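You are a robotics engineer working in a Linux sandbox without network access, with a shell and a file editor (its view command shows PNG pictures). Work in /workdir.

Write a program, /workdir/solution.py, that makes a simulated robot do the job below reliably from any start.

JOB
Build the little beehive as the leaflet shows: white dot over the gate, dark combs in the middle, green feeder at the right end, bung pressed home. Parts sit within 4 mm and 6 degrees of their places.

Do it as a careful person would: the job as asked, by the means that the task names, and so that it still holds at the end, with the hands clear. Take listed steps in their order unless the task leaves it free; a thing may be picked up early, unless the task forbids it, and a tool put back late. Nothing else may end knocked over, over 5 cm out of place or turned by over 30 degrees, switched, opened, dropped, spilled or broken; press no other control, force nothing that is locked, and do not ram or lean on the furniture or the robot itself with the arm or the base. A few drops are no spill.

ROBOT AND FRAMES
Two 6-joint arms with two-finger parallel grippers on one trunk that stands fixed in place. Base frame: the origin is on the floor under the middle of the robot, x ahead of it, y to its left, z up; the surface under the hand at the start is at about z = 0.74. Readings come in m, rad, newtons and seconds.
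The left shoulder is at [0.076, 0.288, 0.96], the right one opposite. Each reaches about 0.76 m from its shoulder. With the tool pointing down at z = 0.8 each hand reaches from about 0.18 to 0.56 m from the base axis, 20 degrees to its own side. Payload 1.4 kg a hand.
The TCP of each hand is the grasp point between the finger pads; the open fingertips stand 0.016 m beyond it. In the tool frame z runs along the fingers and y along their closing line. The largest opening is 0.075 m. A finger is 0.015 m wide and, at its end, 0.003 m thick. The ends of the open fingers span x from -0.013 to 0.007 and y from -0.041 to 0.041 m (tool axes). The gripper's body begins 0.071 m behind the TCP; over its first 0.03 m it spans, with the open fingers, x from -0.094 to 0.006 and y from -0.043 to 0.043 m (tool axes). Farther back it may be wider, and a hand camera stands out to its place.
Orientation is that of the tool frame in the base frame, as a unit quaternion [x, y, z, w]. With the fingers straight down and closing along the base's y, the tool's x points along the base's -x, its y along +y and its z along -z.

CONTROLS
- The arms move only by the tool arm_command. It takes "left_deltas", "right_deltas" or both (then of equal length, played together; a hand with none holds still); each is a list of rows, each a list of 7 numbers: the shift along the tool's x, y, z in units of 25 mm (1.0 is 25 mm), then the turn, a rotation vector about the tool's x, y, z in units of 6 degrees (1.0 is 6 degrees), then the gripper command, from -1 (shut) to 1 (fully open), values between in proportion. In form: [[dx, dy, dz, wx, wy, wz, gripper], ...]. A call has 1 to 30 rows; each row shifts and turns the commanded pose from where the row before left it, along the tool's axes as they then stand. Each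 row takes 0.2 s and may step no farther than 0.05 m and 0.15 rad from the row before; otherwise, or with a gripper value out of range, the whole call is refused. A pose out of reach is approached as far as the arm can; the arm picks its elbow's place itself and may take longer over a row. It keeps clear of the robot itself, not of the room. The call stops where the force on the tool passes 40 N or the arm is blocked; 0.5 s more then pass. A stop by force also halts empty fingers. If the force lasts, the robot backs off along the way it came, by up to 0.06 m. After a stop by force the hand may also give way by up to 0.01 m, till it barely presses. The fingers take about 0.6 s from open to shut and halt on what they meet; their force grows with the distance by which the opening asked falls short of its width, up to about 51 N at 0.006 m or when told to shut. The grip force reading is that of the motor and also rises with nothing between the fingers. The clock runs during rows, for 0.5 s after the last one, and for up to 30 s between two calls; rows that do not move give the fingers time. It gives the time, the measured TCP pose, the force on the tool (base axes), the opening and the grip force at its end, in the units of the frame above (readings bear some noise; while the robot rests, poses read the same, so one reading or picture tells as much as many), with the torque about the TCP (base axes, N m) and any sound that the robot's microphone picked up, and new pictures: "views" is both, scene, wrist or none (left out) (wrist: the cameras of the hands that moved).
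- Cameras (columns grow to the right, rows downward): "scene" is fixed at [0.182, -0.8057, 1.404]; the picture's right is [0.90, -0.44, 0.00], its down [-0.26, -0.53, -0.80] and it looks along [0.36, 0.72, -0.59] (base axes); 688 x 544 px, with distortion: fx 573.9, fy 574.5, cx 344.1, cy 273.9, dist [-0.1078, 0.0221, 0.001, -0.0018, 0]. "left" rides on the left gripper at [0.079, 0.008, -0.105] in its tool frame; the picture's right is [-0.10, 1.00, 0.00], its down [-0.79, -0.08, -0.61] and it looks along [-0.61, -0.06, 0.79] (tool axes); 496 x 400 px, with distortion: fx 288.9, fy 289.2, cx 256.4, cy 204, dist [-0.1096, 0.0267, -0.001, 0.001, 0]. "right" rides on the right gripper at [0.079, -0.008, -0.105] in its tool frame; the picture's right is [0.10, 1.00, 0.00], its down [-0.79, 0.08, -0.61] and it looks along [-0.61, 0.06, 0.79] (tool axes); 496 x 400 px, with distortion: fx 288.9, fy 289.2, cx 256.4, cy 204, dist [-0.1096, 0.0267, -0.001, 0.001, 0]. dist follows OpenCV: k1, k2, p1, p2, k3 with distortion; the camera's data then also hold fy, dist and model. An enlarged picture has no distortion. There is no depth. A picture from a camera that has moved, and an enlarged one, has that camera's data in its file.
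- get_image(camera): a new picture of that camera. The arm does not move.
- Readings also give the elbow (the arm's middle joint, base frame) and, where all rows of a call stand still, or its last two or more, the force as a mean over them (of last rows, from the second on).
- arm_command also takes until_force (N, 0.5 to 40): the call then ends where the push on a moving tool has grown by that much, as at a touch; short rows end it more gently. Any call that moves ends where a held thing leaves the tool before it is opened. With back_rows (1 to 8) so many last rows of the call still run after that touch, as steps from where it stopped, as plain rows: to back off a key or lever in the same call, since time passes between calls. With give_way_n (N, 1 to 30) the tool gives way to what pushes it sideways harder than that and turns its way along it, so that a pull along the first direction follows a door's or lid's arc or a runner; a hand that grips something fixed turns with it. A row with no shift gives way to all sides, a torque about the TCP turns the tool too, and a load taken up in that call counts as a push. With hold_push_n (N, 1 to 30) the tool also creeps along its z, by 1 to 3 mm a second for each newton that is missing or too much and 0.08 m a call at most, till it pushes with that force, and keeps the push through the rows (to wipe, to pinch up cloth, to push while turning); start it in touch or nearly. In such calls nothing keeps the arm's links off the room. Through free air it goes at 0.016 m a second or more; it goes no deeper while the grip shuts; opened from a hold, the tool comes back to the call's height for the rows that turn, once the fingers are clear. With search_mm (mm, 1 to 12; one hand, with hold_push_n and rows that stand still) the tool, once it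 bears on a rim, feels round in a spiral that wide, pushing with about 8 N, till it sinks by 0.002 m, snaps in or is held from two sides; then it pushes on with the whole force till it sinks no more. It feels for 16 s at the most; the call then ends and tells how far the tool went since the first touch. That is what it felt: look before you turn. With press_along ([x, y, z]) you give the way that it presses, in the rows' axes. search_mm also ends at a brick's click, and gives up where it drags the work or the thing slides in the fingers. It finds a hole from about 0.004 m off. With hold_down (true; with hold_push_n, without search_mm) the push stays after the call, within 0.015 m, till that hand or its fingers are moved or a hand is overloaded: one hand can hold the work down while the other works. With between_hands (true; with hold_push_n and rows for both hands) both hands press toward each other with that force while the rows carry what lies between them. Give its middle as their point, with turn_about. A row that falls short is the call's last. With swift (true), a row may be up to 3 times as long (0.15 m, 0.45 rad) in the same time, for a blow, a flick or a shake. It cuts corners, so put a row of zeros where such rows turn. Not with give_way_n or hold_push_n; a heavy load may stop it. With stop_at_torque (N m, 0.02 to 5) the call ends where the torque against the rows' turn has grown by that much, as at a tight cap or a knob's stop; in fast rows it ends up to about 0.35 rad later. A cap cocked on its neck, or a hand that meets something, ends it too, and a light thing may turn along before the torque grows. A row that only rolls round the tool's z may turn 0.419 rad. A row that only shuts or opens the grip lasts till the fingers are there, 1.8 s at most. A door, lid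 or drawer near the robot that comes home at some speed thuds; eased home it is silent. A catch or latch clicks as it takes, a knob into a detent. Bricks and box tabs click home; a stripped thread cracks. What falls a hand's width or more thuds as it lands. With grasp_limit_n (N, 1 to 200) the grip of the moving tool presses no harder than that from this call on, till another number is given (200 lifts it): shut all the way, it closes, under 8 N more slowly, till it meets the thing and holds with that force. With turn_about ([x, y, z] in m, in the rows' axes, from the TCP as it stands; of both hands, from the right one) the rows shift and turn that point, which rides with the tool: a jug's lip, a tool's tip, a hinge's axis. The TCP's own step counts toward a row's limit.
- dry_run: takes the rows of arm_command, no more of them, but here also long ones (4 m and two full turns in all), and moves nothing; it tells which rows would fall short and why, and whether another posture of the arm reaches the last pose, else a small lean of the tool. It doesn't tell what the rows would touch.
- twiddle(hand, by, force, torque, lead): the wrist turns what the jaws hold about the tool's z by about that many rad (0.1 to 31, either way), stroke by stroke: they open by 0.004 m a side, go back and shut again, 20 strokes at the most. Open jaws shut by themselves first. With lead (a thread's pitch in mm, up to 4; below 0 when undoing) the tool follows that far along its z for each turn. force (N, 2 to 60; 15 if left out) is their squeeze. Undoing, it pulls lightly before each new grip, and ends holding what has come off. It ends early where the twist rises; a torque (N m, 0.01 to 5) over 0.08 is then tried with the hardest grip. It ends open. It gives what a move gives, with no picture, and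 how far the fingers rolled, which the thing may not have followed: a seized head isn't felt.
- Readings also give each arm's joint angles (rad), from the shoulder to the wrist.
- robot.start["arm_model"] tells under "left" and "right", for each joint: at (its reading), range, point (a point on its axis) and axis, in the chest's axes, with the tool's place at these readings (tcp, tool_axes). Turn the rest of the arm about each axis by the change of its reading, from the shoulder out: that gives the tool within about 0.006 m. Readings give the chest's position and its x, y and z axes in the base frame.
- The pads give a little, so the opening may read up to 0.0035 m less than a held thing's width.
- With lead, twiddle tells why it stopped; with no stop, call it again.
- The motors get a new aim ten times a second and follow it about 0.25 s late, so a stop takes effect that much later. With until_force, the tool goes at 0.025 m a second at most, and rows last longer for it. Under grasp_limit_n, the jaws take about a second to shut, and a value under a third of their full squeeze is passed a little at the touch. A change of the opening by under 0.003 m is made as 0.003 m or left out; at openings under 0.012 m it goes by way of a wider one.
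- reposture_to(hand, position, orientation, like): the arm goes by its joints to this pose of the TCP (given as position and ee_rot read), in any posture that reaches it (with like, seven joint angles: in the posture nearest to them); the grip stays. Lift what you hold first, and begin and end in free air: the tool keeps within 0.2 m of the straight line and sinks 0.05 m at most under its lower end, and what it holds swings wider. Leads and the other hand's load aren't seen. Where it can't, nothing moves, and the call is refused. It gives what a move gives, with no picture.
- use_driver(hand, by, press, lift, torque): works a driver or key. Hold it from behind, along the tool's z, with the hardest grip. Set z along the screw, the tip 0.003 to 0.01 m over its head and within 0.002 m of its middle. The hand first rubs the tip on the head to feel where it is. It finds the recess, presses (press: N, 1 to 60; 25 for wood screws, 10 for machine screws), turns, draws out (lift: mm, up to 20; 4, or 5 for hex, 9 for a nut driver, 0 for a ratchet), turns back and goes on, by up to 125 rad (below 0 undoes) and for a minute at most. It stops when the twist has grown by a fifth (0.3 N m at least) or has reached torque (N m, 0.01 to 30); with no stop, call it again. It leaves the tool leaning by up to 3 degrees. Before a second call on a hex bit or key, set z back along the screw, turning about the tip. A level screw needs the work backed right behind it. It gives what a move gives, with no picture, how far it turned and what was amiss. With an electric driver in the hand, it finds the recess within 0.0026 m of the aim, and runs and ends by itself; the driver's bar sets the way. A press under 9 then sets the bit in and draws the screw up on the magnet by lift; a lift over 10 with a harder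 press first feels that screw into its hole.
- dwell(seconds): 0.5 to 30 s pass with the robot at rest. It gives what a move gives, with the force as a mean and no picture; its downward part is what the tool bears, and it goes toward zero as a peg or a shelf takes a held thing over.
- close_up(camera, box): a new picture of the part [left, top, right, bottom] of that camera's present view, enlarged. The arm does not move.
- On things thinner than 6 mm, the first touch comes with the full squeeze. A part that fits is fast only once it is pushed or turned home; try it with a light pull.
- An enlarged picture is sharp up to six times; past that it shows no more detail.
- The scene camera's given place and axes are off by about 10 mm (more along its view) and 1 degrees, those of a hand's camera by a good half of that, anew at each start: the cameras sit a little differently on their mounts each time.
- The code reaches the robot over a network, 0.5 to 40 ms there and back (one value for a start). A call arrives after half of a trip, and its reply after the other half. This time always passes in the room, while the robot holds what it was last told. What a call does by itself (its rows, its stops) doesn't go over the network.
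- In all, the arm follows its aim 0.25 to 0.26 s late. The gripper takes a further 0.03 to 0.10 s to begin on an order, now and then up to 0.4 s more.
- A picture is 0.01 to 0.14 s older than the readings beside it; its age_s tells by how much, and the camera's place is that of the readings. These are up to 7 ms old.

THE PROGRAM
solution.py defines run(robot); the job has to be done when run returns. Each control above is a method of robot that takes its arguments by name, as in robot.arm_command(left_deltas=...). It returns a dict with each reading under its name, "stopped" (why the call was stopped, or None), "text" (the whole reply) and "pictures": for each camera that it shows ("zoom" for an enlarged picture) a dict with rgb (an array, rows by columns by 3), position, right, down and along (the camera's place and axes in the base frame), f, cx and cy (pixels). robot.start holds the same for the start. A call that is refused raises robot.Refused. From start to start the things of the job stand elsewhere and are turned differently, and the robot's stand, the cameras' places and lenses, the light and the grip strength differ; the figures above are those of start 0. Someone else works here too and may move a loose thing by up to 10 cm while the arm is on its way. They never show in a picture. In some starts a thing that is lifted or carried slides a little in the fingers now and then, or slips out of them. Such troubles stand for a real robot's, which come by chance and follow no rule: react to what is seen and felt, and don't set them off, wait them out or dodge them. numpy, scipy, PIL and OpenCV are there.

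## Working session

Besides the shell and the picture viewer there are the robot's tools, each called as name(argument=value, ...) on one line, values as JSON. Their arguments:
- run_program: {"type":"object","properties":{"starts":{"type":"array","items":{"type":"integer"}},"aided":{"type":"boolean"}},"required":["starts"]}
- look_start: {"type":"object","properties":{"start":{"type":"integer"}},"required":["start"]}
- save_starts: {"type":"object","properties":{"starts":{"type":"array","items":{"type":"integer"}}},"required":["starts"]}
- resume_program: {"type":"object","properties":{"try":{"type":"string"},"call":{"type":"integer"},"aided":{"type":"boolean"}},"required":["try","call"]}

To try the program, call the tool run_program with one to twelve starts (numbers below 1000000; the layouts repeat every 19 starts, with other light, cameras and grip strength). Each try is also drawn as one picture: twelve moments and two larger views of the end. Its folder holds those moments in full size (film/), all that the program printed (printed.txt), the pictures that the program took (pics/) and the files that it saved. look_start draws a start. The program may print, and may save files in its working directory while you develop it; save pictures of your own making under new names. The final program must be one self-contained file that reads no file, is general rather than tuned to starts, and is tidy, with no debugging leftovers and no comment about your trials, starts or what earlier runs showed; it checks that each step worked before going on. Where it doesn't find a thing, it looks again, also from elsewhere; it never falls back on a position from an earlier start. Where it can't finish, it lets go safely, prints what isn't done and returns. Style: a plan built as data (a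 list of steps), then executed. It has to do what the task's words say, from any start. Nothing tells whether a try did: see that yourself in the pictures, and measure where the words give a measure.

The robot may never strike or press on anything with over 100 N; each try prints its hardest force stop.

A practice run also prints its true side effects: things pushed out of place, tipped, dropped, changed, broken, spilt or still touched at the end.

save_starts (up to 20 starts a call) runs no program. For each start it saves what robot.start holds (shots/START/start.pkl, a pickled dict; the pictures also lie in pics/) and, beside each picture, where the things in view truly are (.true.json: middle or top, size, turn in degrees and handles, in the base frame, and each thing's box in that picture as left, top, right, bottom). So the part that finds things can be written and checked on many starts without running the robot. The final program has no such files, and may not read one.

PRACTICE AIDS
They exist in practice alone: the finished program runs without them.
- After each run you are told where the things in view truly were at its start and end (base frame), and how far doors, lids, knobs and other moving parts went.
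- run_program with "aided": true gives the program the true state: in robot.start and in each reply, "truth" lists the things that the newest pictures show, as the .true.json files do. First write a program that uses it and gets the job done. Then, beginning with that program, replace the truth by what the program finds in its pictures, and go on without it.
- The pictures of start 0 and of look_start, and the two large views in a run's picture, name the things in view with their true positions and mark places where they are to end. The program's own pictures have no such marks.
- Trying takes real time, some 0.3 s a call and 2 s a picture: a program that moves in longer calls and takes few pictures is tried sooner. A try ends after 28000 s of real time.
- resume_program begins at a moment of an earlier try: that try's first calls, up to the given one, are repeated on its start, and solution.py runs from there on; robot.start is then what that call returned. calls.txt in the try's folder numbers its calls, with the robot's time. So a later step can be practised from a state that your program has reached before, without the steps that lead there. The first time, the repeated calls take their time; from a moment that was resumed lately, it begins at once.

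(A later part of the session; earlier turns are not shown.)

```bash
cd /workdir/dev; cat s5_find.py s7_cell.py
```

```text
from s4_arm import *  #dev

# ---------------------------------------------------------------- searching pictures by colour

# Lit and shaded looks of each material beside the table: log(red/green), log(blue/green), log(green), and their spreads.
LOOKS = np.array([
    (TABLE, 0, 0, -0.03, 0.05, 0.06, 0.25), (TABLE, -0.03, 0.02, -0.5, 0.06, 0.07, 0.25),
    (PINE, -0.03, -0.07, 0.46, 0.06, 0.07, 0.14), (PINE, 0.04, -0.2, 0, 0.06, 0.07, 0.3),
    (CORK, 0.08, -0.22, -0.2, 0.08, 0.08, 0.4), (BLUE, -0.6, 0.5, -0.05, 0.13, 0.13, 0.6),
    (YELLOW, -0.06, -0.43, 0.5, 0.07, 0.1, 0.2), (YELLOW, 0.03, -0.65, 0.05, 0.08, 0.12, 0.35),
    (RED, 1.05, 0.05, -1, 0.25, 0.15, 0.5), (GREEN, -0.79, -0.25, 0.29, 0.15, 0.12, 0.3),
    (GREEN, -0.6, -0.3, -0.7, 0.2, 0.15, 0.7), (DARK, 0.22, -0.03, -0.66, 0.08, 0.08, 0.25),
    (DARK, 0.26, -0.18, -1.5, 0.15, 0.15, 0.45), (TEAK, 0.28, -0.2, -0.3, 0.09, 0.07, 0.35),
    (WHITE, -0.14, 0.19, 0.5, 0.07, 0.08, 0.28), (WAX, 0.12, -0.56, -0.6, 0.1, 0.15, 0.55),
    (ANY, -0.32, 0.19, -0.2, 0.06, 0.05, 0.5)])
MIDDLE, REACH = np.array([0.64, 0.05]), np.array([0.4, 0.66])  # the area in which things may stand


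def pixels(lo, hi, step):
    return np.stack(np.meshgrid(np.arange(lo[0], hi[0], step), np.arange(lo[1], hi[1], step)), -1)


def on_table(eye, rays):
    return eye + rays * ((TABLE_Z - eye[2]) / np.minimum(rays[:, 2:], -0.02))


class Colours:
    """Which material each pixel of a view shows, and where the known things leave that unexplained."""
    STEP = 2

    def __init__(self, view, clutter):
        self.view, self.eye = view, view.camera.T[:3, 3]
        uv = pixels((0, 0), view.size, self.STEP)
        self.size, self.uv = uv.shape[:2], uv.reshape(-1, 2)
        rays, colour = view.rays(self.uv), view.soft[::self.STEP, ::self.STEP].reshape(-1, 3)
        hidden = cast(self.eye, rays, clutter)[0].reshape(self.size).astype(np.float32)
        self.hidden = cv2.erode(hidden, np.ones((5, 5))).ravel()
        xy = on_table(self.eye, rays)[:, :2]
        bare = (np.abs(xy - MIDDLE) < REACH - 0.1).all(1) & np.isinf(self.hidden) & (suits(tones(colour), TABLE) > 0.6)
        c = np.log(colour + 12) - np.log((np.median(colour[bare], 0) if bare.sum() > 300 else [138, 120, 97]) + np.array(12))
        c = np.c_[c[:, 0] - c[:, 1], c[:, 2] - c[:, 1], c[:, 1]]
        like = np.zeros((BAR + 1, len(c)), np.float32)
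        for stuff, *look in LOOKS:
            like[int(stuff)] = np.maximum(like[int(stuff)], np.exp(-0.5 * (((c - look[:3]) / look[3:]) ** 2).sum(1)))
        self.like = like / (like.max(0) + 0.02)
        self.like[BAR] = self.like[[PINE, GREEN, DARK]].max(0)
        self.like[ANY] = 0.4
        top = cv2.erode((self.like[TABLE] > 0.8).reshape(self.size).astype(np.uint8), np.ones((4, 4))).ravel() > 0
        top &= (np.abs(xy - MIDDLE) < REACH + 0.08).all(1)
        self.rim = ConvexHull(np.r_[xy[top], MIDDLE + 0.05 * np.eye(3, 2)]).equations

    def explain(self, known):
        """Counts what the known bodies cover as explained, but for where their colours are wrong."""
        self.eye = self.view.camera.T[:3, 3]
        t, stuff, _, _ = cast(self.eye, self.view.rays(self.uv), known)
        self.near = np.minimum(t + 0.01, self.hidden)
        self.gain = self.like - np.maximum(self.like[stuff, np.arange(len(t))], 0.4)
        self.gain[ANY], self.gain[TABLE] = 0.0, 0.6 * np.where(np.isinf(t), self.gain[TABLE], 0.0)

    def lookup(self, P):
        """The pixels of points (..., 3), and whether they are in sight."""
        uv, z = self.view.project(P)
        cell = np.clip(np.rint(uv / self.STEP).astype(int), 0, np.array(self.size[::-1]) - 1)
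        index = cell[..., 1] * self.size[1] + cell[..., 0]
        return index, self.view.inside(uv, 0) & (z > 0.02) & (np.linalg.norm(P - self.eye, axis=-1) < self.near[index])

    def rate(self, P, stuff):
        """For points (..., n, 3): how much better their materials suit the picture than what is known."""
        index, seen = self.lookup(P)
        return self.gain[stuff, index] * seen

    def template(self, group, T):
        """Points that the view would show of a body with its riders at a pose, and of the table round them.

        Gives the points, their materials and the area that each stands for.
        """
        group[0].T = T
        corners = np.vstack([apply(body.T, body.shape.corners) for body in group])
        axes = np.linalg.svd([corners.mean(0) - self.eye])[2]
        Q = (corners - self.eye) @ axes.T
        lo, hi = (Q[:, 1:] / Q[:, :1]).min(0), (Q[:, 1:] / Q[:, :1]).max(0)
        step = math.sqrt(np.prod(hi - lo)) / 22
        grid = pixels(lo - 3 * step, hi + 3 * step, step)
        rays = unit(np.insert(grid.reshape(-1, 2), 0, 1.0, axis=1) @ axes) * np.sign(Q[0, 0])
        t, stuff, _, who = cast(self.eye, rays, group)
        near = cv2.dilate((who >= 0).reshape(grid.shape[:2]).astype(np.uint8), np.ones((5, 5))).ravel() > 0
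        P = np.where((who >= 0)[:, None], self.eye + np.minimum(t, 9)[:, None] * rays, on_table(self.eye, rays))
        return P[near], np.where(who >= 0, stuff, TABLE)[near], (step * Q[:, 0].mean()) ** 2

    def score(self, group):
        """The mean gain over what is in sight of a body and its riders, and the share that is in sight."""
        P, stuff, _ = self.template(group, group[0].T)
        seen = self.lookup(P[stuff > TABLE])[1]
        return self.rate(P, stuff).sum() / max(seen.sum(), 1), seen.mean()

    def candidates(self, group, rest, turns, centre, reach, count=3):
        """The likeliest poses, with their gains, of a body that stands as `rest` does within reach of a point."""
        step = max(0.008, group[0].shape.radius / 9)
        grid = np.pad(pixels(centre - reach, centre + reach, step).reshape(-1, 2), ((0, 0), (0, 1)))
        uv, z = self.view.project(grid + TABLE_Z * UP)
        beyond = (grid[:, :2] @ self.rim[:, :2].T + self.rim[:, 2]).max(1)
        grid = grid[self.view.inside(uv, 0) & (z > 0.05) & (beyond < 5 * step)]
        if not len(grid):
            return []

        def gains(at, yaw, shifts, most):
            P, stuff, area = self.template(group, flat(*at, yaw) @ rest)
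            few = np.random.default_rng(0).permutation(len(P))[:most]
            return area * len(P) * self.rate(P[few] + shifts[:, None], stuff[few]).mean(1)

        yaws = np.arange(0, 2 * math.pi / turns - 0.01, math.radians(20))
        rough, tiles = np.zeros((len(yaws), len(grid))), (grid - grid.min(0)) // (0.28, 0.45, 1) @ (1, 10, 0)
        for tile in tiles == np.unique(tiles)[:, None]:
            middle = grid[tile].mean(0)
            rough[:, tile] = [gains(middle, yaw, grid[tile] - middle, 170) for yaw in yaws]
        found, near = [], np.pad(pixels((-2, -2), (2.1, 2.1), 0.5).reshape(-1, 2), ((0, 0), (0, 1))) * step
        for _ in range(count):
            k, peak = np.unravel_index(rough.argmax(), rough.shape)
            if rough[k, peak] <= 0:
                break
            rough[:, np.linalg.norm(grid - grid[peak], axis=1) < 4 * step] = 0
            turned = yaws[k] + np.radians([-16, -8, 0, 8, 16])
            fine = np.array([gains(grid[peak], yaw, near, 600) for yaw in turned])
            k, best = np.unravel_index(fine.argmax(), fine.shape)
            found.append((fine.max(), flat(*(grid[peak] + near[best]), turned[k]) @ rest))
        return sorted(found, key=lambda option: -option[0])
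from s6_plan import *  #dev
from scipy.optimize import linear_sum_assignment

# ---------------------------------------------------------------- knowing where things are

FLAT = spread((1, 1, 0.3), (0.05, 0.05, 1))
FRAMES = (("comb", DARK),) * 2 + (("foundation", PINE),) * 3 + (("feeder", GREEN),)
HALF_TURN = flat(0, 0, 0, math.pi)
SURE = 4.0


class Cell:
    """The robot with all that it knows of the table."""

    def __init__(self, robot):
        self.robot, self.belief, self.kinds = robot, Belief(), make_kinds()
        self.parts, self.lost, self.heard = [], [], ""
        self.arms = {hand: Arm(hand, robot, self.belief, self.on_reply) for hand in HANDS}
        self.scene = Body("scene", None, camera_pose(robot.start["pictures"]["scene"]))
        self.belief.reset(self.scene, spread((10, 10, 18), 1.2))
        self.overview = View(robot.start["pictures"]["scene"], self.scene)
        table = [block((250, 1150), (-650, 800), (600, 1000 * TABLE_Z), TABLE)]
        stand = [block((-100, 170), (-420, 420), (800, 925), BLACK), block((-90, 0), (-45, 45), (900, 1700), BLACK)]
        wall = [block((-300, 1200), (-800, -635), (0, 1150), ANY)]
        self.room = [Body("room", Shape(solids, 0.5), np.eye(4)) for solids in (table, stand, wall)]
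        self.planner = Planner(self.arms, self.room, self.parts)
        self.parks = {hand: self.planner.parking(arm, self.scene.T[:3, 3]) for hand, arm in self.arms.items()}
        for hand, arm in self.arms.items():
            view = View(robot.start["pictures"][hand], arm.camera)
            self.belief.absorb(self.belief.fit([view], arm.fingers, arm.fingers + [arm]))

    def on_reply(self, reply):
        self.heard += str(reply.get("heard") or "")
        for arm in self.arms.values():
            arm.read(reply)

    def note(self, *words):  #dev
        pass  #dev

    def part(self, name):
        return next(part for part in self.parts + self.lost if part.name == name)

    def group(self, part):
        """A part and all that rides on it."""
        return [part] + [other for other in self.parts + self.lost if part in other.line()[1:]]

    def doubt(self, part, cov):
        self.belief.fade(part, np.ones(6), cov)

    def robot_bodies(self):
        return [body for arm in self.arms.values() for body in arm.bodies()]

    def bodies(self):
        return self.parts + self.room[:1] + self.robot_bodies()

    def travel(self, arm, T, slide=False):
        q, margin = arm.joints_for(T)
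        if margin < -0.02:
            raise Mishap("out of reach")
        arm.follow(self.planner.path(arm, np.clip(q, LOW + 0.02, HIGH - 0.02), slide), learn=not slide)

    def park(self, arm):
        if not arm.held and np.abs(arm.q - self.parks[arm.side]).max() > 0.15:
            arm.follow(self.planner.path(arm, self.parks[arm.side]))

    # ------------------------------------------------------------ looking

    def picture(self, camera, box=None):
        reply = self.robot.get_image(camera=camera) if box is None else self.robot.close_up(camera=camera, box=box)
        return next(iter(reply["pictures"].values()))

    def hand_view(self, arm):
        return View(self.picture(arm.side), arm.camera)

    def scene_view(self, parts, border=0.0):
        """The scene camera's picture, enlarged round these parts."""
        around = np.vstack([apply(part.T, part.shape.corners) for part in parts])
        uv, size = self.overview.project(np.r_[around - border, around + border])[0], self.overview.size
        half = size / 2 * np.clip(((np.ptp(uv, axis=0) + 16) / size).max(), 0.17, 1.0)
        middle = np.clip((uv.min(0) + uv.max(0)) / 2, half, size - half)
        return View(self.picture("scene", [int(k) for k in np.r_[middle - half, middle + half]]), self.scene)

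    def fit(self, views, shown=None, span=56):
        """Corrects what is known by these views; returns the parts that they show not to be where they should."""
        shown, missing = list(self.parts if shown is None else shown), []
        while shown:
            fit = self.belief.fit(views, shown, self.bodies(), span)
            rated = {part: fit.quality(part) for part in shown}
            bad = [part for part, (share, count) in rated.items() if count >= 14 and share < 0.36]
            self.note("fit", fit, views, rated, bad)  #dev
            if not bad:
                self.belief.absorb(fit)
                break
            fit.undo()
            missing += bad
            shown = [part for part in shown if part not in bad]
        for part in shown:
            if part.sureness < 3 * SURE:
                self.weigh_sides(part, views)
        return missing

    def weigh_sides(self, part, views):
        """Compares a part's edges with those that it would show half a turn round, and keeps the likelier way."""
        ways = [part.local, part.local @ HALF_TURN]
        support = np.zeros(2)
        for k, part.local in enumerate(ways):
            for view in views:
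                edges = Edges(view, part, self.bodies(), 4.0, 1500)
                if edges.count:
                    edges.match(4)
                    found = np.minimum(1.0, 2 * (edges.score * (np.abs(edges.place) < 1.8)).max(1))
                    support[k] += 0.25 * (found - 0.45)[edges.lit].sum()
        part.sureness += support[0] - support[1]
        self.note("sides", part.name, support, part.sureness)  #dev
        part.local = ways[int(part.sureness < 0)]
        if part.sureness < 0:
            self.belief.fade(part, np.array([-1, -1, 1, -1, -1, 1]), 0.0)
            part.sureness *= -1

    @staticmethod
    def in_hand(arm, mm, deg):
        """The doubt about a held part's pose that comes from its shifting and turning between the fingers."""
        A = adjoint(inv(arm.held.local))
        return A @ spread(mm, deg) @ A.T

    def best_of(self, part, starts, cov, views):
        """Fits a part on trial from each start and leaves it where it fits best; gives the quality of that fit."""
        group, tried = self.group(part), []
        for part.local in starts:
            trial = Belief()
            trial.reset(part, cov)
            fit = trial.fit(views, group, group + [body for body in self.bodies() if body not in group])
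            tried.append((fit.quality(creases=True), part.local))
        self.note("best of", np.array([each[0][0] for each in tried]) * 10) if len(starts) > 1 else 0  #dev
        quality, part.local = max(tried, key=lambda each: (each[0][0] * each[0][1] + 2) / (each[0][1] + 6))
        return quality

    def look(self, arm, *focus):
        """Looks with a hand and, enlarged round the parts in focus, with the scene camera."""
        views = [self.hand_view(arm)] + ([self.scene_view(focus)] if focus else [])
        if arm.held:
            self.doubt(arm.held, self.in_hand(arm, 0.7, 0.7))
        missing = self.fit(views)
        astray = [part for part in focus if part in missing]
        if not astray:
            return
        before = [part.local for part in astray]
        for part in astray:
            if part is arm.held:
                swivelled = [pose(R=ry(angle)) @ part.local for angle in np.radians([0, -14, 14, -28, 28, -42, 42])]
                self.best_of(part, swivelled, self.in_hand(arm, (9, 2, 9), (3, 7, 3)), views)
            self.doubt(part, self.in_hand(arm, 4, 4) if part is arm.held else spread((9, 9, 6), (4, 4, 6)))
        missing = self.fit(views, [part for part in self.parts if part in astray or part not in missing])
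        for part, local in zip(astray, before):
            if part in missing:
                part.local = local
                raise Astray([each for each in part.line() if each in missing][-1])

    # ------------------------------------------------------------ searching

    def expect(self, name, parent=None, place=(0, 0, 0)):
        """Adds a part that is still to be found."""
        part = Part(name, self.kinds[name], pose(place))
        part.parent, part.near = parent, (MIDDLE, REACH)
        self.lost.append(part)
        self.belief.reset(part, spread((1.5, 1.5, 0.5), (0.5, 0.5, 1)))
        return part

    def lose(self, part):
        """Counts a part, with all that rides on it, as not where it was."""
        if part.parent not in self.arms.values():
            part.haunts.append((part.parent, part.local))
        part.attach(None)
        part.near, group = (part.T[:2, 3], np.full(2, 0.25)), self.group(part)
        self.lost += [each for each in group if each not in self.lost]
        self.parts[:] = [each for each in self.parts if each not in group]
        part.sureness = np.inf if np.isinf(part.sureness) else 0.0

    def spot(self, part, colours):
        """Seeks a lost part in one view, where it has been and where its colours are; its edges must fit too."""
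        group, last = self.group(part), part.T
        colours.explain(self.parts)
        options = [(parent, local) for parent, local in part.haunts[:-3:-1] if parent not in self.lost]
        options += [(None, T) for _, T in colours.candidates(group, pose(TABLE_Z * UP), part.kind.turns, *part.near)]
        for part.parent, part.local in options:
            score, seen = colours.score(group)
            self.note("candidate", part, score, seen)  #dev
            if part.parent is None and (score < 0.2 or seen < 0.45):
                continue
            view = self.scene_view(group, 0.012) if colours.view.camera is self.scene else colours.view
            ways = [part.local] + [part.local @ HALF_TURN] * (part.sureness < SURE)
            share, count = self.best_of(part, ways, spread((9, 9, 8), (1, 1, 5)) if part.parent is None else spread(7, 6), [view])
            self.note("tried", part, colours.score(group)[0], share, count, 0)  #dev
            share = (share * count + 2) / (count + 6)
            if share > 0.45 and colours.score(group)[0] + share > (0.8 if part.name == "leaflet" or part.parent else 1.1):
                if part.parent is None:
                    eye, middle = view.camera.T[:3, 3], apply(part.T, part.shape.centre)
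                    middle += (eye - middle) * (TABLE_Z + part.shape.centre[2] - middle[2]) / (eye - middle)[2]
                    part.T = flat(*middle, yaw_of(part.T)) @ pose(-part.shape.centre)
                self.belief.reset(part, spread((30, 30, 0.3), (0.05, 0.05, 5)) if part.parent is None else spread(4, 3))
                self.lost[:] = [each for each in self.lost if each not in group]
                self.parts += group
                self.name_frames([each for each in group if each.name == "frame"], colours)
                self.fit([view], group, 14)
                return
        part.parent, part.local = None, last

    def name_frames(self, frames, colours):
        """Tells the frames in the rack apart by the colours of their top bars."""
        bar = np.c_[np.zeros(21), np.linspace(-0.05, 0.05, 21), np.full(21, 0.097)]
        suit = [[colours.like[stuff, colours.lookup(apply(frame.T, bar))[0]].mean() for _, stuff in FRAMES] for frame in frames]
        for k, sort in zip(*linear_sum_assignment(np.reshape(suit, (-1, len(FRAMES))), maximize=True)):
            frames[k].name = FRAMES[sort][0]
            frames[k].kind = self.kinds[frames[k].name]
            frames[k].shape = frames[k].kind.shape
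        self.note("frames", [frame.name for frame in frames], np.array(suit) * 10) if frames else 0  #dev

    def study(self, view):
        """Corrects what is known by a view, and seeks the lost parts in it."""
        self.fit([view])
        roots = [part for part in self.lost if part.parent is None]
        if roots:
            colours = Colours(view, self.robot_bodies() + self.room[1:2])
            for part in roots:
                self.spot(part, colours)

    def look_out(self, hand, azimuth, reach, lean):
        """Takes a hand high over the table and studies what it sees from there."""
        arm, azimuth = self.arms[hand], SIDE[hand] * math.radians(azimuth)
        at = shoulder(hand) + [reach * math.cos(azimuth), reach * math.sin(azimuth), 0.03]
        self.park(self.arms[OTHER[hand]])
        self.travel(arm, pose(at, tool_axes(1.3 * azimuth, math.radians(lean))))
        self.study(self.hand_view(arm))

    def unknown(self):
        return self.lost + [part for part in self.parts if part.sureness < SURE]

    def search(self):
        """Looks from above and then from ever more places, till all parts are found and known the right way round."""
        if not self.unknown():
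            return
        for arm in self.arms.values():
            self.park(arm)
        self.study(View(self.picture("scene"), self.scene))
        places = [(hand, azimuth, reach, lean) for hand in HANDS for azimuth in (35, 10, -20, -45)
                  for reach, lean in ((0.38, 20), (0.28, 0)) if not self.arms[hand].held]

        def aside(hand, azimuth, reach, lean):
            aim = shoulder(hand) + (reach + 0.03 + 0.007 * lean) * rz(SIDE[hand] * math.radians(azimuth))[:, 0]
            return np.linalg.norm(aim[:2] - self.unknown()[0].line()[-1].T[:2, 3])

        while self.unknown() and places:
            places.sort(key=lambda place: aside(*place))
            with contextlib.suppress(Mishap):
                self.look_out(*places.pop(0))

    def survey(self):
        """Finds all the things, and learns how far off the readings of both arms are."""
        for name in ("leaflet", "box", "roof", "rack", "floor", "crown board", "gate block", "bung"):
            self.expect(name, place=(*MIDDLE, TABLE_Z))
        for x in RACK_SLOTS:
            self.expect("frame", self.part("rack"), (x / 1000, 0, 0.009))
        self.expect("gate", self.part("gate block"), (0, 0, 0.006))
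        for arm in self.arms.values():
            self.park(arm)
        self.study(View(self.picture("scene"), self.scene))
        for hand in HANDS:
            for azimuth in (10, -20, -45):
                with contextlib.suppress(Mishap):
                    self.look_out(hand, azimuth, 0.38, 20)
```

```bash
cd /workdir/dev; cat s6_plan.py
```

```text
from s5_find import *  #dev

# ---------------------------------------------------------------- the parts, and how to hold them

LEANS = (12, 25, 35, 45, 54, 62, 70)
ROUND = range(0, 360, 20)
LIFT, SLIDE = False, True


def hand_spheres(opening):
    """Centres and radii of spheres that cover a hand."""
    body = [(-44, 0, -120, 33), (-44, 0, -165, 36), (-44, 0, -225, 42), (10, 0, -114, 10), (35, 0, -114, 10), (60, 0, -114, 11)]
    body += [(x, y, z, 8) for x, z in ((85.5, -106.5), (88.5, -123.5), (78.5, -116.5), (95.5, -113.5)) for y in (-12, 12)]
    body += [(x, y, -78, 17) for x in (-82, -44, -7) for y in (-29, 0, 29)]
    finger = [(-55, 13, -50, 9), (0, 13, -50, 9), (-38, 8, -30, 6.5), (2, 8, -30, 6.5)]
    tip = [(-22, 3.3, -12, 3.3), (5, 3.3, -12, 3.3), (-13, 2.5, 0, 2.5), (5, 2.5, 0, 2.5), (-3.5, 1.5, 14, 1.5), (5.4, 1.5, 14, 1.5)]
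    rows = np.array(body + [(x, s * (y + 500 * opening), z, r) for x, y, z, r in finger + tip for s in (-1, 1)]) / 1000
    return rows[:, :3], rows[:, 3]


CENTRES, RADII = hand_spheres(0)
FINGERS = CENTRES[:, 2] > -0.06
RADII, COUNTS = RADII + np.where(FINGERS, -0.003, 0.002), np.where(FINGERS, 2.0, 1.0)


def distances(P, bodies, far=0.07):
    """How far points are from the nearest body, up to `far`."""
    flat_P = P.reshape(-1, 3)
    d = np.full(len(flat_P), far)
    low = np.nonzero(flat_P[:, 2] < max([apply(b.T, b.shape.corners)[:, 2].max() for b in bodies] + [-9]) + far)[0]
    x, y, z = flat_P[low].T.copy()
    for body in bodies:
        box = apply(body.T, body.shape.corners)
        (x0, y0, z0), (x1, y1, z1) = box.min(0) - far, box.max(0) + far
        near = low[(x > x0) & (x < x1) & (y > y0) & (y < y1) & (z > z0) & (z < z1)]
        for chunk in np.array_split(near, len(near) // 20000 + 1) if len(near) else ():
            d[chunk] = np.minimum(d[chunk], body.shape.depth(apply(inv(body.T), flat_P[chunk])))
    return d.reshape(P.shape[:-1])


def carried(T, P):
    """Points (..., n, 3) that ride on poses (..., 4, 4)."""
    return P @ np.swapaxes(T[..., :3, :3], -1, -2) + T[..., None, :3, 3]


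def raised(T, height):
    T = T.copy()
    T[..., 2, 3] += height
    return T


def crowding(clear):
    """The cost of passing this close to something."""
    return np.where(clear < 0, np.inf, 2.5 * np.maximum(1 - clear / 0.014, 0) ** 2)


class Kind:
    """A sort of part: its shape, how many ways round it looks the same, its weight, and its grasps.

    Each spot is (point, headings, width, opening, cost, whether the part may only be slid), in mm and degrees.
    """

    def __init__(self, shape, turns=1, weight=0.0, rise=0.03, spots=(), passable=False, skews=()):
        self.shape, self.turns, self.weight, self.rise, self.skews = shape, turns, weight, rise, skews
        size = shape.hi - shape.lo
        grid = [np.linspace(a, b, int(n / 0.022) + 2) for a, b, n in zip(shape.lo, shape.hi, size)]
        P = np.stack(np.meshgrid(*grid), -1).reshape(-1, 3)
        self.skin = P[((P == shape.lo) | (P == shape.hi)).any(1)]
        rows = [(pose(np.array(point) / 1000, tool_axes(math.radians(heading), math.radians(lean))), width / 1000,
                 opening / 1000, cost + (lean / 48) ** 2, slide)
                for point, headings, width, opening, cost, slide in spots for heading in headings for lean in LEANS]
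        if rows:
            G, width, opening, cost, slide = (np.array(column) for column in zip(*rows))
            spheres = np.array([hand_spheres(each)[0] for each in opening])
            P = carried(G, spheres)
            own = np.min([distances(P + UP * h, [Body("", shape, np.eye(4))]) for h in (0, 0.02, 0.045)], 0) - RADII
            cost = cost + crowding(own[:, ~FINGERS].min(1))
            ok = np.isfinite(cost)
            self.G, self.width, self.opening, self.cost, self.slide, self.spheres, P = (
                each[ok] for each in (G, width, opening, cost, slide, spheres, P))
            apart = np.array([(np.linalg.norm(p[:, None] - P[:, None], axis=3) - RADII - RADII[:, None]).min((1, 2))
                              for p in P]) if passable else None
            self.clash = None if apart is None else crowding(0.5 * (apart - 0.016))

    def unlike(self, G):
        """How far each grasp is from this one."""
        return ((self.G - G) ** 2).sum((1, 2)) / 0.05 + ((self.G - G)[:, :3, 3] ** 2).sum(1) / 0.02 ** 2

    def nearest(self, G):
        return self.unlike(G).argmin()

    def copies(self, T):
        """The poses in which the part looks the same."""
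        return np.array([T @ flat(0, 0, 0, 2 * math.pi * k / self.turns) for k in range(self.turns)])


def frame_kind(shape):
    spots = [((0, y, 99), (h,), 18, 31, (y / 36) ** 2, LIFT)
             for h in (90, -90) for y in np.sign(h) * np.array([-42, -28, -14, 0, 20])]
    return Kind(shape, 2, 0.8, 0.11, spots, passable=True)


def make_kinds():
    posts = [((x, -68, 36), (0, 90, 180, 270), 20, 42, 0, LIFT) for x in (-34, 34)]
    rails = [((x, 96.6, 36), (0, 180), 11, 34, 1, SLIDE) for x in (-70, 0, 70)]
    rails += [((x, y, 36), (90, 270), 11, 34, 1, SLIDE) for x in (-124.8, 124.8) for y in (-15, 50)]
    walls = [((x, y, 100), (0, 180), 14, 40, (x / 40) ** 2, LIFT) for x in (-68, -34, 0, 34, 68) for y in (-66, 66)]
    walls += [((x, y, 98), (90, 270), 14, 40, 3 + abs(y) / 20, LIFT) for x in (-111, 111) for y in (-30, 0, 30)]
    handle = [((x, 0, 85), (0, 180), 20, 46, (x / 30) ** 2, LIFT) for x in (-32, -16, 0, 16, 32)]
    handle += [((x, 0, 93), (0, 180), 20, 46, 0, SLIDE) for x in (-24, 0, 24)]
    return {
        "floor": Kind(floor_shape(), 1, 3.5, 0.025, posts + rails),
        "gate": Kind(gate_shape(), 2, 0.2, 0.035, [((x, 0, 36), (0, 180), 8, 32, abs(x) / 8, LIFT) for x in (-12, 0, 12)]),
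        "box": Kind(box_shape(), 1, 3.6, 0.05, walls),
        "comb": frame_kind(frame_shape(DARK, 9)),
        "foundation": frame_kind(frame_shape(PINE, 1)),
        "feeder": frame_kind(feeder_shape()),
        "crown board": Kind(crown_shape(), 2, 1.3, 0.03, [((0, 0, 27), ROUND, 52, 75, 0, LIFT)]),
        "bung": Kind(bung_shape(), len(ROUND), 0.2, 0.04, [((0, 0, 35), ROUND, 38, 64, 0, LIFT)]),
        "roof": Kind(roof_shape(), 2, 3.5, 0.075, handle, passable=True, skews=(15, 28, 40, 50)),
        "frame": Kind(any_frame_shape(), 2),
        "rack": Kind(rack_shape(), 2), "gate block": Kind(holder_shape(), 2), "leaflet": Kind(leaflet_shape())}


class Part(Body):
    def __init__(self, name, kind, T):
        super().__init__(name, kind.shape, T)
        self.kind, self.snapped, self.haunts = kind, False, []
        self.sureness = 0.0 if name in ("floor", "box") else np.inf  # that it is not the other way round


# ---------------------------------------------------------------- planning

HANDS = tuple(SIDE)
REGRASP, HANDOVER = 9.0, 6.0


def spacing(T, shape, bodies):
    """The least gap, seen from above, between a shape's outline at poses (..., 4, 4) and the bodies' outlines."""
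    mine = carried(T, shape.corners)[..., :2]
    least = np.full(T.shape[:-2], 1.0)
    for body in bodies:
        theirs = apply(body.T, body.shape.corners)[:, :2]
        axes = np.concatenate([np.broadcast_to(body.T[:2, :3], T[..., :2, :3].shape), T[..., :2, :3]], -1)
        axes = axes / np.maximum(np.linalg.norm(axes, axis=-2, keepdims=True), 0.3)
        a, b = mine @ axes, theirs @ axes
        apart = np.maximum(a.min(-2) - b.max(-2), b.min(-2) - a.max(-2))
        least = np.minimum(least, np.where(np.linalg.norm(axes, axis=-2) > 0.9, apart, -1).max(-1))
    return least


def level_poses(x, y, z, yaw):
    x, y, z, yaw = np.broadcast_arrays(x, y, z, yaw)
    T = np.tile(np.eye(4), x.shape + (1, 1))
    T[..., 0, 0], T[..., 0, 1], T[..., 1, 0], T[..., 1, 1] = np.cos(yaw), -np.sin(yaw), np.sin(yaw), np.cos(yaw)
    T[..., :3, 3] = np.stack([x, y, z], -1)
    return T


class Planner:
    """Chooses grasps, resting places on the way and the hive's site, from what the arms can reach."""

    def __init__(self, arms, room, parts):
        self.arms, self.room, self.parts, self.rng = arms, room, parts, np.random.default_rng(0)
        self.table, self.shunned = None, {}

    def map_table(self):
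        self.table = ConvexHull(np.vstack([apply(part.T, part.shape.corners)[:, :2] for part in self.parts])).equations

    def others(self, part):
        """The parts that stay behind when this one is taken."""
        return [other for other in self.parts if part not in other.line() and not isinstance(other.line()[-1], Arm)]

    def on_table(self, T, shape):
        """Whether the shape keeps to the area that the things stood on at first, which is surely table."""
        P = carried(T, shape.corners)[..., :2]
        return (P @ self.table[:, :2].T + self.table[:, 2]).max((-1, -2)) < 0.02

    def holding(self, kind, stations, bodies, rise, itself=(), spheres=None):
        """The cost [station, hand, grasp] of holding a part at each station, and of lifting it straight up."""
        T = (stations[:, None] if stations.ndim == 3 else stations) @ kind.G
        cost, above = np.empty((len(T), 2, len(kind.G))), raised(T, np.where(kind.slide, 0.03, max(rise, 0.04)))
        for h, hand in enumerate(HANDS):
            margin = self.arms[hand].joints_for(T)[1]
            ok = margin > 0.07
            margin[ok] = np.minimum(margin[ok], self.arms[hand].joints_for(above[ok])[1] + 0.02)
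            cost[:, h] = np.where(margin > 0.07, 3 * np.maximum(1 - margin / 0.3, 0) ** 2, np.inf)
        s, g = np.nonzero(np.isfinite(cost).any(1))
        P = carried(T[s, g], kind.spheres[g] if spheres is None else spheres)
        d = np.minimum(distances(P, bodies), distances(P + 0.035 * UP, bodies))
        d = np.minimum(d, distances(P, itself) + np.where(FINGERS, -0.002, 0.008))
        cost[s, :, g] += crowding(((d - RADII) * COUNTS).min(1))[:, None]
        return cost + kind.cost / 2

    def slidable(self, start, stations, shape, bodies):
        """Whether a part can be slid straight from its pose to each station."""
        t = np.linspace(0.15, 0.85, 6)[:, None]
        turn = wrap(np.arctan2(stations[:, 1, 0], stations[:, 0, 0]) - yaw_of(start))
        p = start[:3, 3] + t[..., None] * (stations[:, :3, 3] - start[:3, 3])
        way = level_poses(p[..., 0], p[..., 1], TABLE_Z, yaw_of(start) + t * turn)
        return (spacing(way, shape, bodies) > min(0.004, spacing(start, shape, bodies))).all(0)

    def picking(self, part, starts):
        """The cost [hand, grasp] of taking a part, and the turn by which the closing fingers are to set it straight."""
        kind, others = part.kind, self.others(part)
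        cost = self.holding(kind, starts, others + self.room, kind.rise).min(0)
        skew = np.zeros(cost.shape)
        for angle in np.radians([s * a for a in kind.skews for s in (-1, 1)]):
            turned = np.array([[start @ pose(p) @ flat(0, 0, 0, angle) @ pose(-p) for p in kind.G[:, :3, 3]] for start in starts])
            wide = self.holding(kind, turned, others + self.room, kind.rise, [part], hand_spheres(OPEN)[0])
            room = spacing(turned, kind.shape, others)[:, None]
            wide = (wide + np.where(room > -0.012, 200 * np.maximum(0.008 - room, 0), np.inf)).min(0) + 2 + 6 * abs(angle)
            cost, skew = np.minimum(cost, wide), np.where(wide < cost, angle, skew)
        return cost + self.shunned.get(part, 0.0), skew

    def shun(self, part, hand, g):
        """Makes a grasp that failed, and those much like it, less attractive."""
        alike = np.exp(-part.kind.unlike(part.kind.G[g]))
        self.shunned[part] = self.shunned.get(part, 0.0) + 2.5 * np.outer(np.array(HANDS) == hand, alike)

    def table_stations(self, part, count):
        """Free places on the table near a part, upright."""
        n = 6000
        x, y = (part.T[:2, 3] + self.rng.normal(size=(n, 2)) * self.rng.uniform(0.02, 0.16, (n, 1))).T
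        T = level_poses(x, y, TABLE_Z, self.rng.uniform(0, 2 * math.pi, n))
        return T[self.on_table(T, part.shape) & (spacing(T, part.shape, self.others(part)) > 0.02)][:count]

    def air_stations(self, part):
        """Places between the two arms where a part may change hands."""
        T = level_poses(*np.meshgrid((0.35, 0.4, 0.45), (-0.06, 0, 0.06), (0.87, 0.92, 0.96), np.radians(range(0, 360, 20))))
        T = T.reshape(-1, 4, 4)
        return T[distances(carried(T, part.kind.skin), self.others(part) + self.room).min(1) > 0.04]

    def ways(self, part, starts, far):
        """All ways of coming to hold a part: rounds of (cost [hand, grasp], the moves that lead to each)."""
        kind, others = part.kind, self.others(part)
        if isinstance(part.parent, Arm):
            cost = np.full((2, len(kind.G)), np.inf)
            cost[HANDS.index(part.parent.side), kind.nearest(inv(part.local))] = 0.0
            rounds = [(cost, lambda h, g: [])]
        else:
            cost, skew = self.picking(part, starts)
            rounds = [(cost, lambda h, g: [("take", HANDS[h], g, skew[h, g])])]
        if not far:
            return rounds
        table = self.table_stations(part, 260)
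        at_table = self.holding(kind, table, others + self.room, kind.rise)
        stuck = np.where(kind.slide & ~self.slidable(part.T, table, kind.shape, others)[:, None], np.inf, 0)[:, None]
        moved = 8 * np.linalg.norm(table[:, :2, 3] - part.T[:2, 3], axis=1)

        def regrasp(cost, moves, extra):
            down = (cost + at_table + extra).reshape(len(table), -1)
            up = (down.min(1) + moved + REGRASP)[:, None, None] + at_table

            def trace(h, g):
                s = up[:, h, g].argmin()
                return moves(*np.unravel_index(down[s].argmin(), cost.shape)) + [("put", table[s]), ("take", HANDS[h], g, 0)]
            return up.min(0), trace

        def handover(cost, moves):
            across = (cost + at_air)[:, ::-1, :, None] + kind.clash + at_air[:, :, None, :] + HANDOVER

            def trace(h, g):
                s, first = np.unravel_index(across[:, h, :, g].argmin(), across[:, h, :, g].shape)
                return moves(1 - h, first) + [("pass", air[s], HANDS[h], g)]
            return across.min((0, 2)), trace

        if len(table):
            rounds.append(regrasp(*rounds[0], stuck))
            rounds.append(regrasp(*rounds[1], 0.0))
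        if kind.clash is not None:
            air = self.air_stations(part)
            at_air = self.holding(kind, air, others + self.room, 0.0) + np.where(kind.slide, np.inf, 0)
            rounds += [handover(*each) for each in rounds] if len(air) else []
        return rounds

    def route(self, part, goal, afresh=False):
        """The cheapest list of moves that brings a part to its goal, or None; `afresh` asks for another grasp."""
        kind, others = part.kind, self.others(part)
        goals = kind.copies(goal)
        placing = self.holding(kind, goals, others + self.room, kind.rise, spheres=hand_spheres(kind.width.max())[0])
        placing += np.where(kind.slide & (goal[2, 3] > TABLE_Z + 0.005), np.inf, 0)
        stuck = np.where(kind.slide & ~self.slidable(part.T, goals, kind.shape, others)[:, None], np.inf, 0)[:, None]
        for far in (False, True):
            rounds = self.ways(part, part.T[None], far)
            total = np.array([cost + placing + (stuck if k == 0 else 0) for k, (cost, _) in enumerate(rounds)])
            total[0] += 30 * afresh
            if total.min() < (np.inf if far else REGRASP):
                k, s, h, g = np.unravel_index(total.argmin(), total.shape)
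                self.last = total.min()  #dev
                return rounds[k][1](h, g) + [("put", goals[s])]
        return None

    def site(self, jobs):
        """Where to build: the pose of the floor from which all (part, place on the floor) are easiest to do."""
        floor = jobs[0][0]
        n = 200000
        sites = level_poses(self.rng.uniform(0.42, 0.76, n), self.rng.uniform(-0.15, 0.3, n), TABLE_Z, self.rng.uniform(-math.pi, math.pi, n))
        sites = np.concatenate([floor.T[None], sites[self.on_table(sites, floor.shape)]])
        room = spacing(sites, floor.shape, self.others(floor))
        free = np.nonzero((room > 0.008) | (np.arange(len(sites)) == 0))[0][:2500]
        sites, total = sites[free], 3 * np.maximum(1 - room[free] / 0.03, 0) ** 2
        built, waiting, held = [], self.others(floor), {}
        self.detail = {}  #dev
        for part, place in jobs:
            kind, waiting = part.kind, [other for other in waiting if other is not part]
            if part.name not in held:
                rounds = self.ways(part, kind.copies(part.T), part.name != 'bung')
                held[part.name] = [cost for cost, _ in rounds]
            direct, cost = held[part.name][0], np.min(held[part.name][1:] + [held[part.name][0] + 30], 0)
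            cost = np.where(np.isfinite(cost), cost, 60.0)
            inside = crowding((distances(carried(place @ kind.G, kind.spheres), built) - RADII)[:, ~FINGERS].min(1))
            placing = self.holding(kind, sites @ place, waiting + self.room, kind.rise) + inside
            placing += np.where(kind.slide & (part is not floor), np.inf, 0)
            stuck = kind.slide & ~self.slidable(part.T, sites, kind.shape, waiting)[:, None] if part is floor else False
            each = (np.minimum(direct + np.where(stuck, np.inf, 0)[..., None, :] if part is floor else direct, cost) + placing).min((1, 2))
            each[0] *= 1.0 if part is not floor else 0.0 if np.isfinite(each[0]) else 1.0
            each[0] = 0.0 if part is floor else each[0]
            total = total + np.minimum(each, 200)
            self.detail[part.name + str(len(built))] = each  #dev
            built.append(Body("", part.shape, place))
        self.best, self.room_left = total.argmin(), room[free][total.argmin()]  #dev
        return sites[total.argmin()]

    def figure(self, arm, q):
        """Centres and radii of spheres that cover an arm at joint readings (..., 6)."""
        centres, radii = hand_spheres(arm.gap if arm.held else max(arm.gap, arm.opening))
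        elbow, wrist = np.moveaxis(arm.joints_at(q)[..., 1:3, :], -2, 0)
        forearm = np.stack([elbow + t * (wrist - elbow) for t in (0, 0.25, 0.5, 0.75, 1)], -2)
        return np.concatenate([carried(arm.pose_at(q), centres), forearm], -2), np.r_[radii, np.full(5, 0.055)]

    def clearance(self, arm):
        """How far a hand, with what it holds, is from the things on the table."""
        P, radii = self.figure(arm, arm.q)
        if arm.held:
            P, radii = np.r_[P, apply(arm.held.T, arm.held.kind.skin)], np.r_[radii, np.zeros(len(arm.held.kind.skin))]
        return (distances(P, self.others(arm.held) + self.room[:1]) - radii).min()

    def refuge(self, arm):
        """The nearest place on the table where the hand can put down what it holds."""
        part = arm.held
        table = self.table_stations(part, 260)
        cost = self.holding(part.kind, table, self.others(part) + self.room, 0.0)
        cost = cost[:, HANDS.index(arm.side), part.kind.nearest(inv(part.local))]
        if not np.isfinite(cost).any():
            raise Mishap(f"no room for the {part.name}")
        return table[(cost + 8 * np.linalg.norm(table[:, :2, 3] - part.T[:2, 3], axis=1)).argmin()]

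    def parking(self, arm, eye):
        """Joint readings at which an arm is out of the way, and hides little of the table from the scene camera."""
        side = SIDE[arm.side]
        T = np.array([pose(shoulder(arm.side) + [r * math.cos(a), r * math.sin(a), z], tool_axes(a + roll, lean))
                      for a in side * np.radians([15, 35, 55, 75, 95]) for r in (0.22, 0.28) for z in (0.0, 0.05)
                      for lean in (0.1, 0.4) for roll in (-1.2, 0, 1.2)])
        q, margin = arm.joints_for(T)
        P, radii = self.figure(arm, q)
        rays = unit(np.pad(pixels((0.3, -0.45), (0.9, 0.6), 0.04).reshape(-1, 2), ((0, 0), (0, 1))) + TABLE_Z * UP - eye)
        aside = ((P - eye) ** 2).sum(-1)[..., None] - ((P - eye) @ rays.T) ** 2
        hidden = (aside < (radii[:, None] + 0.01) ** 2).any(1).mean(1)
        clear = (distances(P, self.room) - radii).min(1)
        return q[(hidden + 0.012 * np.abs(q[:, [0, 5]]).sum(1) + (margin < 0.15) + (clear < 0.02)).argmin()]

    def path(self, arm, goal, slide=False):
        """Joint readings, one a row, that lead to the goal's clear of everything, keeping a held part level."""
        held, start = arm.held, arm.q
        bodies = self.others(held) + self.room + self.arms[OTHER[arm.side]].bodies()
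        other = self.arms[OTHER[arm.side]].held
        bodies += [] if other in (None, held) else [other]
        ends = arm.pose_at(np.array([start, goal]))
        ups = held.local[:3, 2] if held else None
        t = np.linspace(0, 4, 33)
        hats = np.maximum(1 - np.abs(t[:, None] - np.arange(5)), 0)

        def trace(knots):
            """Knots (..., 3, 6) hold the progress, a shift, a turn and a lean, on top of the straight way in joints."""
            u = hats[:, 1:4] @ knots[..., :1] + hats[:, 4:]
            bump = hats[:, 1:4] @ knots[..., 1:]
            T = arm.pose_at(start + u * (goal - start))
            if held:
                want = unit((1 - u) * (ends[0, :3, :3] @ ups) + u * (ends[1, :3, :3] @ ups))
                turn = Rotation.from_rotvec(np.cross(T[..., :3, :3] @ ups, want).reshape(-1, 3))
                T[..., :3, :3] = turn.as_matrix().reshape(T[..., :3, :3].shape) @ T[..., :3, :3]
            else:
                T[..., :3, :3] = T[..., :3, :3] @ Rotation.from_rotvec(bump.reshape(-1, 5)[:, 4:] * [0, 1, 0]).as_matrix().reshape(T[..., :3, :3].shape)
            T[..., :3, :3] = level_poses(0, 0, 0, bump[..., 3])[..., :3, :3] @ T[..., :3, :3]
            T[..., :3, 3] += bump[..., :3]
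            if slide:
                T[..., 2, 3] = ends[0, 2, 3] + u[..., 0] * (ends[1, 2, 3] - ends[0, 2, 3])
            q, margin = arm.joints_for(T)
            P, radii = self.figure(arm, q)
            clear = (distances(P, bodies) - radii).min(-1)
            if held:
                skin = carried(T @ held.local, held.kind.skin)
                clear = np.minimum(clear, distances(skin, [b for b in bodies if not (slide and b is self.room[0])]).min(-1))
            steps = np.linalg.norm(np.diff(T[..., :3, 3], axis=-2), axis=-1) + 0.12 * np.abs(np.diff(q, axis=-2)).max(-1)
            gone = np.pad(np.cumsum(steps, -1), [(0, 0)] * (steps.ndim - 1) + [(1, 0)])
            slope = 0.0 if slide else 0.2
            need = np.minimum(clear[..., :1] + slope * gone, clear[..., -1:] + slope * (gone[..., -1:] - gone))
            need = np.minimum(need - 0.003, 0.003 if slide else 0.016)
            reach = np.minimum(0.05, np.minimum(margin[..., :1], margin[..., -1:]) - 0.01)
            wrong = np.maximum(need - clear, 0) + 0.2 * np.maximum(reach - margin, 0) + np.maximum(steps.max(-1) - 0.09, 0)[..., None]
            near = (np.maximum(1 - clear[..., 1:] / 0.035, 0) ** 2 * steps).sum(-1)
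            return gone[..., -1] + 4 * near + 60 * wrong.sum(-1), wrong.max(-1), q, gone, clear

        best = np.zeros((3, 6))
        best[:, 0] = (0.25, 0.5, 0.75)
        cost, wrong, q, gone, clear = trace(best)
        sigma = np.array([0.15, 0.05, 0.05, 0.05, 0.2, 0.2]) * (0.4 if slide else 1.0)
        for attempt in range(14):
            if wrong <= 0 and (cost < 1.35 * gone[-1] or attempt >= 4):
                break
            scale = self.rng.uniform(0.1, 1.0 if attempt % 4 < 2 else 0.4, (40, 1, 1))
            knots = best + sigma * scale * (self.rng.normal(size=(40, 3, 6)) + self.rng.normal(size=(40, 1, 6)))
            if attempt == 0:
                knots[:20, :, 0] = (0.02, 0.5, 0.98)
                knots[:20, :, 3] = np.linspace(0.02, 0.17, 20)[:, None]
                knots[:20:2, :, [1, 2, 4, 5]] = 0
            knots[..., 0] = np.clip(knots[..., 0], 0, 1)
            tried = trace(knots)
            k = tried[0].argmin()
            if tried[0][k] < cost:
                best, (cost, wrong, q, gone, clear) = knots[k], (each[k] for each in tried)
        if wrong > 0.004:
            raise Mishap("no free way")
        pace = np.minimum(np.clip(0.9 * clear, 0.014, 0.045), 0.012 + 0.35 * np.minimum(gone, gone[-1] - gone))
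        rows = np.r_[0, np.cumsum(np.diff(gone) / pace[1:] + 1e-9)]
        at = np.linspace(0, rows[-1], int(rows[-1]) + 3)[1:]
        return np.stack([np.interp(at, rows, each) for each in q.T], -1)
```

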